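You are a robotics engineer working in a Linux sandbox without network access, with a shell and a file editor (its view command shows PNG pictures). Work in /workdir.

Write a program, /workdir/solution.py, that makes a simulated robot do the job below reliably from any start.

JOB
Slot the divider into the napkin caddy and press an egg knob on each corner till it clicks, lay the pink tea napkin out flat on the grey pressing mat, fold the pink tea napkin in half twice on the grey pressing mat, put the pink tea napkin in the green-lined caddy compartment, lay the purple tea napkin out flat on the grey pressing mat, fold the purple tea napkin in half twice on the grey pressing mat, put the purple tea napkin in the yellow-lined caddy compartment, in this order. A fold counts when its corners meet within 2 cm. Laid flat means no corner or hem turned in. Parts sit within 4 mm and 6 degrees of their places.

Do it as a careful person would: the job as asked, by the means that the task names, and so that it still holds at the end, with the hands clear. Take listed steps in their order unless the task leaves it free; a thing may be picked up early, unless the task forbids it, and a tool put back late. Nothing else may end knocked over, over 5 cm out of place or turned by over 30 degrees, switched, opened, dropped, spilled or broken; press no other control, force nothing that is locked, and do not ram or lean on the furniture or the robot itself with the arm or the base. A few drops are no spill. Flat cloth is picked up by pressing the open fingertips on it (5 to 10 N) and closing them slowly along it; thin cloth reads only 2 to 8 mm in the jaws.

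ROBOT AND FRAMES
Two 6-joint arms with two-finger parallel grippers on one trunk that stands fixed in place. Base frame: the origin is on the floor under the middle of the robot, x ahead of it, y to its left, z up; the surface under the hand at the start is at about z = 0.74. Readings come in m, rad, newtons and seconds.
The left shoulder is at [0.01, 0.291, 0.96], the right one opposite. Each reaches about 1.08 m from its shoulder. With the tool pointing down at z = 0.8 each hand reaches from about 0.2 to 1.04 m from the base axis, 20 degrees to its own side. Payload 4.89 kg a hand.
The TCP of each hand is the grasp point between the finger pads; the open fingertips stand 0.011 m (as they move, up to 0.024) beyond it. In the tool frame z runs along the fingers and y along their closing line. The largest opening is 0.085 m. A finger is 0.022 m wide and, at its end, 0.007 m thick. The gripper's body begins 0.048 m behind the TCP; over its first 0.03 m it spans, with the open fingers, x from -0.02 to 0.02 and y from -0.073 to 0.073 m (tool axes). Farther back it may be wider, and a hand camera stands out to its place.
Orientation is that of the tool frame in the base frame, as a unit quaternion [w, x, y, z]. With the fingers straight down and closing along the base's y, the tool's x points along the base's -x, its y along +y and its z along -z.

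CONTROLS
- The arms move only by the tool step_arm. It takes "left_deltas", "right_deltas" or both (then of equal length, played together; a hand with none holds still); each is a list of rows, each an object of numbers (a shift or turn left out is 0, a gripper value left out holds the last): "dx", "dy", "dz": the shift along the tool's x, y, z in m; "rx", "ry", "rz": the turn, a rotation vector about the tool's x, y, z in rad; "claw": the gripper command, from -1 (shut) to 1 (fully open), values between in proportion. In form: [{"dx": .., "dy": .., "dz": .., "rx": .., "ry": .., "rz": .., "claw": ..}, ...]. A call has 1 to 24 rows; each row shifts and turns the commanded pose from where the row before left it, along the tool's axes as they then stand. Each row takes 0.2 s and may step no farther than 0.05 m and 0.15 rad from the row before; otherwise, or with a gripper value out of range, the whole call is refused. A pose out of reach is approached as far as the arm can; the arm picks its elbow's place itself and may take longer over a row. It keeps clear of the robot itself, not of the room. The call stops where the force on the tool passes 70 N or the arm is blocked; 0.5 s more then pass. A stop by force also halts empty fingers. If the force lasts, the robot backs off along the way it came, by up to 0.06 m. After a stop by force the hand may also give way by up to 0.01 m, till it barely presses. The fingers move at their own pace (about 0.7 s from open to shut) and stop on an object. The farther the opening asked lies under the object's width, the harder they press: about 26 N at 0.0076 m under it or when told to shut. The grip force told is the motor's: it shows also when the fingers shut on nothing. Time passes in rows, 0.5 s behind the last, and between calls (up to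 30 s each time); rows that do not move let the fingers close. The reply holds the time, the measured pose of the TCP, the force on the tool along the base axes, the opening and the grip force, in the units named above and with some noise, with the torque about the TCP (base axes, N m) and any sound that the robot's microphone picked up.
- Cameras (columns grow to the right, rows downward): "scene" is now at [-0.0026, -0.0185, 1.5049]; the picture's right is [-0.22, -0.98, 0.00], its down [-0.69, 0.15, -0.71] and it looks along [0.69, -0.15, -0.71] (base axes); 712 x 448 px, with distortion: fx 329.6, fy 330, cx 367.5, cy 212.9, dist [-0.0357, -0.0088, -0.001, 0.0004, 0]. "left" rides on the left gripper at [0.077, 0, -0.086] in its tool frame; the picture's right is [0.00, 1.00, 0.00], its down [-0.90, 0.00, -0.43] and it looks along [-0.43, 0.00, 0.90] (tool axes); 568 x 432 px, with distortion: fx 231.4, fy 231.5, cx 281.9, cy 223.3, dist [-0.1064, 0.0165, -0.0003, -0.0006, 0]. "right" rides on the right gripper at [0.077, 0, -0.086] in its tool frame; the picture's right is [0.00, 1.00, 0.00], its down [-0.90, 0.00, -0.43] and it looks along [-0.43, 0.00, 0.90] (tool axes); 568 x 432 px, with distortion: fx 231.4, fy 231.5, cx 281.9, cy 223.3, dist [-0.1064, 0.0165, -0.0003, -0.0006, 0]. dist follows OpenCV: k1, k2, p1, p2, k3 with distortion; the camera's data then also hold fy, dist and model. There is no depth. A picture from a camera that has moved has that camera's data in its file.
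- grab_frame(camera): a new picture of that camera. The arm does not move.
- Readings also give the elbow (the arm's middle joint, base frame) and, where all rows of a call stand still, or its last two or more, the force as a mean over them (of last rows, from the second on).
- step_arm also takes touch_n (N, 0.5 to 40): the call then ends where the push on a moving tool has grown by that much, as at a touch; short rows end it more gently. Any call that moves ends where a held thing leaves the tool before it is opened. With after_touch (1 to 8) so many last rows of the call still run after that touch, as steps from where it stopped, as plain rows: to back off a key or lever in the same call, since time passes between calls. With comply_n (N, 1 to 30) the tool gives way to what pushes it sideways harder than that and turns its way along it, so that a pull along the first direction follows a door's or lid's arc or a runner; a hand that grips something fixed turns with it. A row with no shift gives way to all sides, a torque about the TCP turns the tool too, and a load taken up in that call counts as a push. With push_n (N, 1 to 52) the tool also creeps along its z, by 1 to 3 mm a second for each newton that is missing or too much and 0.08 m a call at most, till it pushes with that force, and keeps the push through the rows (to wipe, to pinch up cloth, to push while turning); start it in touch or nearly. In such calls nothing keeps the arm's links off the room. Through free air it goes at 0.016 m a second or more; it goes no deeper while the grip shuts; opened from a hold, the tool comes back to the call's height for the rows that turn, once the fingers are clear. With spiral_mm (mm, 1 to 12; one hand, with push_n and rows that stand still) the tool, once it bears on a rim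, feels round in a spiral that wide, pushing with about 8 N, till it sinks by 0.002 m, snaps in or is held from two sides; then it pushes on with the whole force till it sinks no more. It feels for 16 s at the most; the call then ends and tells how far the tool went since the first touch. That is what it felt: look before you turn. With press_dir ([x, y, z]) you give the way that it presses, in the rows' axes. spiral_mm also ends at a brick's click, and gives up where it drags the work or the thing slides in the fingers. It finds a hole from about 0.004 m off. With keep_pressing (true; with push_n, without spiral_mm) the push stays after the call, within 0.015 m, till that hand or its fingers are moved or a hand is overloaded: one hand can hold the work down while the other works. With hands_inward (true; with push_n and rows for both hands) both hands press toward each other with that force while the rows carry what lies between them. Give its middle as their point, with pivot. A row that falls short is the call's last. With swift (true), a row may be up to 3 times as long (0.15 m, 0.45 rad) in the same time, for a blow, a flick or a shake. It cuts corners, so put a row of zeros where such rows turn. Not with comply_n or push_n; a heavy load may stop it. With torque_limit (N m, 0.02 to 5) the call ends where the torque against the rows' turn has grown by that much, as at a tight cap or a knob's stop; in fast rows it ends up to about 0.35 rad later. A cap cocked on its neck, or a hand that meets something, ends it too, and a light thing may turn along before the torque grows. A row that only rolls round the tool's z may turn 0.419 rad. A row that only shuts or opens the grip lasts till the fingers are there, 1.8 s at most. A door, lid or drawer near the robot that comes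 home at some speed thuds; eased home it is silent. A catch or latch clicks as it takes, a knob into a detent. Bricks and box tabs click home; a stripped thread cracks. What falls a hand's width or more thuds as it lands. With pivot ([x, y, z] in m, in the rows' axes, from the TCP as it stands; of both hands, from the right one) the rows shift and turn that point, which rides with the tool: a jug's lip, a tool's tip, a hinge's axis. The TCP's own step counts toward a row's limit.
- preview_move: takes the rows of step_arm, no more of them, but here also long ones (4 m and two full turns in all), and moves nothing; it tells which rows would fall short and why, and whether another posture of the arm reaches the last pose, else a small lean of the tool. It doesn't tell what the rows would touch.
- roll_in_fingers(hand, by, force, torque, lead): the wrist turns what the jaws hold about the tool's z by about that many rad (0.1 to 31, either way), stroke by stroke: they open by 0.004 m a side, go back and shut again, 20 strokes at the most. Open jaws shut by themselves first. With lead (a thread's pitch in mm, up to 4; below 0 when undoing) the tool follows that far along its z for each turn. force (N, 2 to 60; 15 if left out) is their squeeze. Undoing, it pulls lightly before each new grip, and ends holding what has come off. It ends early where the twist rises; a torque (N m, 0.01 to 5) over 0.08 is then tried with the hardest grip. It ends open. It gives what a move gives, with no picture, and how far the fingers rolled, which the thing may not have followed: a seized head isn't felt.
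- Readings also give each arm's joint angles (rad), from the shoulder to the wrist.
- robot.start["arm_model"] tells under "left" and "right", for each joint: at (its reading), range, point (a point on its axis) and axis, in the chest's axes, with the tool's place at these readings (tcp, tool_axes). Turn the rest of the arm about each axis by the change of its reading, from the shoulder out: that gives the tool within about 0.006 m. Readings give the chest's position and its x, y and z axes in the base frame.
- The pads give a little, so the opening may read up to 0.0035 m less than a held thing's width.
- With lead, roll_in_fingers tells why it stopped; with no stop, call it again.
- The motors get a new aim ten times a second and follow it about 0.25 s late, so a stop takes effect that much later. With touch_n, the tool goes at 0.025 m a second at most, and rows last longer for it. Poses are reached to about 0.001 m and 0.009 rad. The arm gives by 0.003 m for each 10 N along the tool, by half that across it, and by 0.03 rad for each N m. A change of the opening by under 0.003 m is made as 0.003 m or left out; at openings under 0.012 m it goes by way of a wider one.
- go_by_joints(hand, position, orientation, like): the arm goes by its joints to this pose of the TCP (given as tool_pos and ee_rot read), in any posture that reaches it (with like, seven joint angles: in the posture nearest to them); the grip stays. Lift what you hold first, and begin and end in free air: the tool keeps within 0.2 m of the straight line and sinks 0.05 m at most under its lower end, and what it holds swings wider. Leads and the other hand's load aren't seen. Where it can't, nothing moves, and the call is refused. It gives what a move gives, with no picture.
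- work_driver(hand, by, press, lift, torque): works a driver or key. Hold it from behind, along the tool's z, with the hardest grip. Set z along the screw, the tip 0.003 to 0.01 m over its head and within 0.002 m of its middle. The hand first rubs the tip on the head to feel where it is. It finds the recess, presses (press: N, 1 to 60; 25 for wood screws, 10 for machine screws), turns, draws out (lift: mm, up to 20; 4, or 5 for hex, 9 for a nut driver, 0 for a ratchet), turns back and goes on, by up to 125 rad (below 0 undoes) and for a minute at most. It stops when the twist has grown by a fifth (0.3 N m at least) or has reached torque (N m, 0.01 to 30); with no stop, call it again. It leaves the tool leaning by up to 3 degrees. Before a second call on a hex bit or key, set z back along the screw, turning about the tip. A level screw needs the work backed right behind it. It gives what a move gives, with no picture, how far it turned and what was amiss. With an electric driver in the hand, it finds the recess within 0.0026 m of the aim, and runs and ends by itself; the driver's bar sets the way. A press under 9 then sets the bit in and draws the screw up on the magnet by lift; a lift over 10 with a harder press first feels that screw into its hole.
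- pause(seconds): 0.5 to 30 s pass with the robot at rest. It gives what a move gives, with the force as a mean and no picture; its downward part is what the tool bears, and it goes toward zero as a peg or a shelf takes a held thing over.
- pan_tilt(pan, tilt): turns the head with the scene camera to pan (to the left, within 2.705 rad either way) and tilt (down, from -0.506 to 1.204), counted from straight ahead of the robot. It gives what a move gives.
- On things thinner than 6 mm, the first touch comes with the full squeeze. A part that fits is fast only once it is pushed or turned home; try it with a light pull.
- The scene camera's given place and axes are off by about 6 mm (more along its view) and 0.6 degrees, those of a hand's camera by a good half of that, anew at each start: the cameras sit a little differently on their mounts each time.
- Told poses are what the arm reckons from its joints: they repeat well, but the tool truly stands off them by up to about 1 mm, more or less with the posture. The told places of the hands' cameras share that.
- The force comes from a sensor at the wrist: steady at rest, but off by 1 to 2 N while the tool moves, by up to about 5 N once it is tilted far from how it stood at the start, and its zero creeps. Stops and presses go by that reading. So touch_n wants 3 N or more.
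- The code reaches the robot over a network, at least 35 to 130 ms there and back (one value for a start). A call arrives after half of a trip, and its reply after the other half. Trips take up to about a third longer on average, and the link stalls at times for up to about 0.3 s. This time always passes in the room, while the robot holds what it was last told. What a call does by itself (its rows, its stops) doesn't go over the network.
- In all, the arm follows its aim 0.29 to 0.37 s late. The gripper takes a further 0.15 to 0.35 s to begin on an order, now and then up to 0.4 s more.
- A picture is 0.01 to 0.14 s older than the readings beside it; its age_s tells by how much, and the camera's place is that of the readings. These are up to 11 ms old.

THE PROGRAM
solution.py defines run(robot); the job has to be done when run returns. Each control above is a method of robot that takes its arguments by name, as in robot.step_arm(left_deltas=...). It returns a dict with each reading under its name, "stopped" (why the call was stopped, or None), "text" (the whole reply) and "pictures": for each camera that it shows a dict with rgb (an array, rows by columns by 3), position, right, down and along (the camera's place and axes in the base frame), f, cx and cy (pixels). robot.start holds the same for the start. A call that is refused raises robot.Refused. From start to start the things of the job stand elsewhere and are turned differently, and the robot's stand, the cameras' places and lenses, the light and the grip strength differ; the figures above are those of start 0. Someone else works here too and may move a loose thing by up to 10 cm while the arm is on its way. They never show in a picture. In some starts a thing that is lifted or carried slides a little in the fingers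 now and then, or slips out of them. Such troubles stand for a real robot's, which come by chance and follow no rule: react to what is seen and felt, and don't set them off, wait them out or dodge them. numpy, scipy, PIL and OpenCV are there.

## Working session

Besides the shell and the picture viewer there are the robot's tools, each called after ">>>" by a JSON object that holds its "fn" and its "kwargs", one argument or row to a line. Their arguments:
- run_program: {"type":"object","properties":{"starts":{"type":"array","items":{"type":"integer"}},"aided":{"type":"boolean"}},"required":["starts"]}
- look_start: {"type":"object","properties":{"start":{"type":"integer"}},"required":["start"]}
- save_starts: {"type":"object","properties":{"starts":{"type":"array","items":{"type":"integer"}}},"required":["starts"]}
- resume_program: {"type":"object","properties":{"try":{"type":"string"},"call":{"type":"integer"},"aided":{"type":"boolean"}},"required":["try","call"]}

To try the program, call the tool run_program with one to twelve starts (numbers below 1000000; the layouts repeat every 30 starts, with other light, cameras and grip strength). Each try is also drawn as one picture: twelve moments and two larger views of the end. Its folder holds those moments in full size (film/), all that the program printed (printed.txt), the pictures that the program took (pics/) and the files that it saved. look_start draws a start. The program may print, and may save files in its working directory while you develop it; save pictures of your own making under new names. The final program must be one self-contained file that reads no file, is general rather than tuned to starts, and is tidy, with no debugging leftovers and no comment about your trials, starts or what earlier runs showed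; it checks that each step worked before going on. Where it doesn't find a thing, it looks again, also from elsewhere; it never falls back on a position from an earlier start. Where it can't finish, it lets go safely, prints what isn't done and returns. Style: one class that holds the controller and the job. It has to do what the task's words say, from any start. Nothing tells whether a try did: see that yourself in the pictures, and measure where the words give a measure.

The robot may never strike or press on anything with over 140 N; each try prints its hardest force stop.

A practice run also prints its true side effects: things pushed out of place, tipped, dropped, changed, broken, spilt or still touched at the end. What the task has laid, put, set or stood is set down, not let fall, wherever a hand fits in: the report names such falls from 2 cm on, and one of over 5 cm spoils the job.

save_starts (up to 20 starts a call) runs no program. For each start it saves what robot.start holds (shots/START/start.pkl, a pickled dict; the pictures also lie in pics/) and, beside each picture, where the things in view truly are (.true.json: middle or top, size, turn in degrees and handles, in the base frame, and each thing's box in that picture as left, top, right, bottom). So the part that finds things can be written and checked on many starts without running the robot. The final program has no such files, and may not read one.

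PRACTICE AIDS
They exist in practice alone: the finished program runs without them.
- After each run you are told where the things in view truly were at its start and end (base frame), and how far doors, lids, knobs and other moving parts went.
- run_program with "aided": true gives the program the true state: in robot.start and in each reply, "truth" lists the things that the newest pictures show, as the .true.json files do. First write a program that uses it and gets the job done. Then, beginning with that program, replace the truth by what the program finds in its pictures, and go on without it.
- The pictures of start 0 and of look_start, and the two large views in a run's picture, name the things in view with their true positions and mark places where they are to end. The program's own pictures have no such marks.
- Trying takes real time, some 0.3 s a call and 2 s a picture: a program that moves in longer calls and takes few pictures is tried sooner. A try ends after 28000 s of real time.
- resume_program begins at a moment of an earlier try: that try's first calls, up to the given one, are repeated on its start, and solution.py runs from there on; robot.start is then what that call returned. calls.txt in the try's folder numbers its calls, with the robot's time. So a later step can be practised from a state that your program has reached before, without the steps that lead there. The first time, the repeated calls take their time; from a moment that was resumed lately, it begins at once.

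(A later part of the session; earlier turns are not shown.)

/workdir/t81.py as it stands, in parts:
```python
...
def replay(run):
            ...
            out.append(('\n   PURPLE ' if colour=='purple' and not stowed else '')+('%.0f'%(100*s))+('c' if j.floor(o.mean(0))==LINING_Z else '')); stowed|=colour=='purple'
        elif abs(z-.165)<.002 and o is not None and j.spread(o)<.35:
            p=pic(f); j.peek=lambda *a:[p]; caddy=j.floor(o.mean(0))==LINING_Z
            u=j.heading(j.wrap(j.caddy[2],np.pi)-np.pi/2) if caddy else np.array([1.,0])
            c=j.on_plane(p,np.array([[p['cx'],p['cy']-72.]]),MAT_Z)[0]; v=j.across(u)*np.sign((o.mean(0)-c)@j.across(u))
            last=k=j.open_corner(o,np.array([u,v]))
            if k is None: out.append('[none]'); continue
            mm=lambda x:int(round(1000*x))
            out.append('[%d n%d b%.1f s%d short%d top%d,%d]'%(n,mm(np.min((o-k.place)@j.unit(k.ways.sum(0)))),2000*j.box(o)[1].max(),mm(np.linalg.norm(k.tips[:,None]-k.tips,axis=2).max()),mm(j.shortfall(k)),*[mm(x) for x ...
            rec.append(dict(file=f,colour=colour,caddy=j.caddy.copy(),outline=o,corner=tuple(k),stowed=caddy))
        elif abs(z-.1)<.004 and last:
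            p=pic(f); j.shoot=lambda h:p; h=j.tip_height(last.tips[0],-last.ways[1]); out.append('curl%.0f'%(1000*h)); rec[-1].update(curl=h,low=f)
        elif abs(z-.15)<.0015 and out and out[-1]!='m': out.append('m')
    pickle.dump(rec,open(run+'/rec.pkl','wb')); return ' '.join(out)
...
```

```bash
cd /workdir && sed -e "s/out.append('\[%d n%d b%.1f s%d short%d top%d,%d\]'%(n,/out.append('[g%d n%d b%.1f s%d short%d top%d,%d]'%(100*k.gleam,/" t81.py > t89.py && (OMP_NUM_THREADS=1 timeout 130 python3 t89.py runs/091_start213 runs/091_start219 > tmp/a.txt 2>&1 & OMP_NUM_THREADS=1 timeout 130 python3 t89.py runs/091_start220 runs/091_start221 > tmp/b.txt 2>&1; wait); cat tmp/a.txt tmp/b.txt | sed -e 's/ short[-0-9]* top[-0-9,]*//g' -e 's/ m / /g' -e 's/ m / /g'
```

```text
213 17 47 64 100 100 54 52 26 [g12 n5 b160.0 s7] curl19 26 45 45 37 37 42 48 100 101 52 51 26 [g5 n6 b158.7 s2] curl9 26 24c [g1 n3 b152.6 s4] 
   PURPLE 28 36 43 50 49 49 58 76 98 99 99 53 51 26 [g8 n5 b156.7 s12] curl16 26 43 43 40 52 99 99 52 50 26 [g22 n3 b160.4 s7] curl18 26 43 43 25 24 40 85 97 98 52 50 26 [g2 n8 b155.4 s25] curl10 25 43 43 33 34 36 33 62 90 98 51 51 26 [g4 n3 b155.0 s8] curl17 26 24c [g20 n4 b149.8 s21] 24c [g23 n1 b149.9 s7] 24c 33 49 95 99 99 51 51 27 [g5 n6 b163.1 s16] curl18 27 45 45 38 51 55 54 84 100 99 51 51 25 [g12 n8 b159.3 s16] curl10 25 21 27 62 63 63 100 100 49 46 26 [g9 n21 b172.8 s33] curl12 26 27 31 34 47 56 92 100 100 50 50 28 [none] [none] [none] 28 42 42 33 32 59 94 98 53 50 26 [g8 n1 b160.3 s34] curl12 26 48 47 54 77 76 98 99 51 51 25 [g33 n2 b158.3 s5] curl15
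220 19 37 53 89 97 98 51 51 27 [g8 n1 b164.2 s12] curl12 27 26 61 60 71 100 51 51 28 [g3 n3 b169.0 s7] curl14 28 45 44 55 68 99 98 98 98 100 100 53 51 27 [g7 n11 b168.0 s17] curl14 27 50 96 99 97 98 98 100 101 50 50 27 [g8 n11 b161.5 s27] curl10 27 45 45 26 26 35 69 98 98 98 98 101 101 51 52 27 [g4 n8 b163.3 s14] curl8 27 26c [g4 n5 b156.6 s11] 
   PURPLE 29 37 52 97 99 50 50 26 [none] [none] [g2 n3 b160.9 s17] 26 26 32 47 49 50 50 64 98 98 98 98 97 96 96 96 99 98 51 50 27 [g15 n-2 b159.0 s5] curl10 27 22 30 29 37 37 44 44 71 71 90 91 90 97 96 97 97 96 97 96 97 97 97 97 97 98 99 50 50 26 [g30 n4 b156.0 s26] curl20 26 47 48 38 38 55 96 98 49 50 27 [g2 n7 b163.2 s42] curl16 27 45 44 25 25 27 48 95 97 97 97 98 97 98 98 97 97 97 97 97 96 96 96 52 50 27 [g3 n8 b157.7 s14] curl7 27 25c [g4 n5 b153.0 s2]
221 19 36 38 70 100 100 53 52 27 [g1 n2 b164.2 s8] curl9 27 50 52 33 33 41 92 94 96 97 97 101 102 52 52 27 [g3 n10 b161.8 s24] curl17 27 46 46 39 39 54 54 58 48 83 82 102 52 51 27 [g2 n2 b161.0 s7] curl12 27 25c [g1 n1 b157.0 s5] 
   PURPLE 27 34 37 38 45 83 91 90 98 101 51 50 26 [g5 n3 b155.8 s5] curl8 26 25c [g1 n2 b157.5 s15] 25c [g1 n2 b152.5 s8]
```

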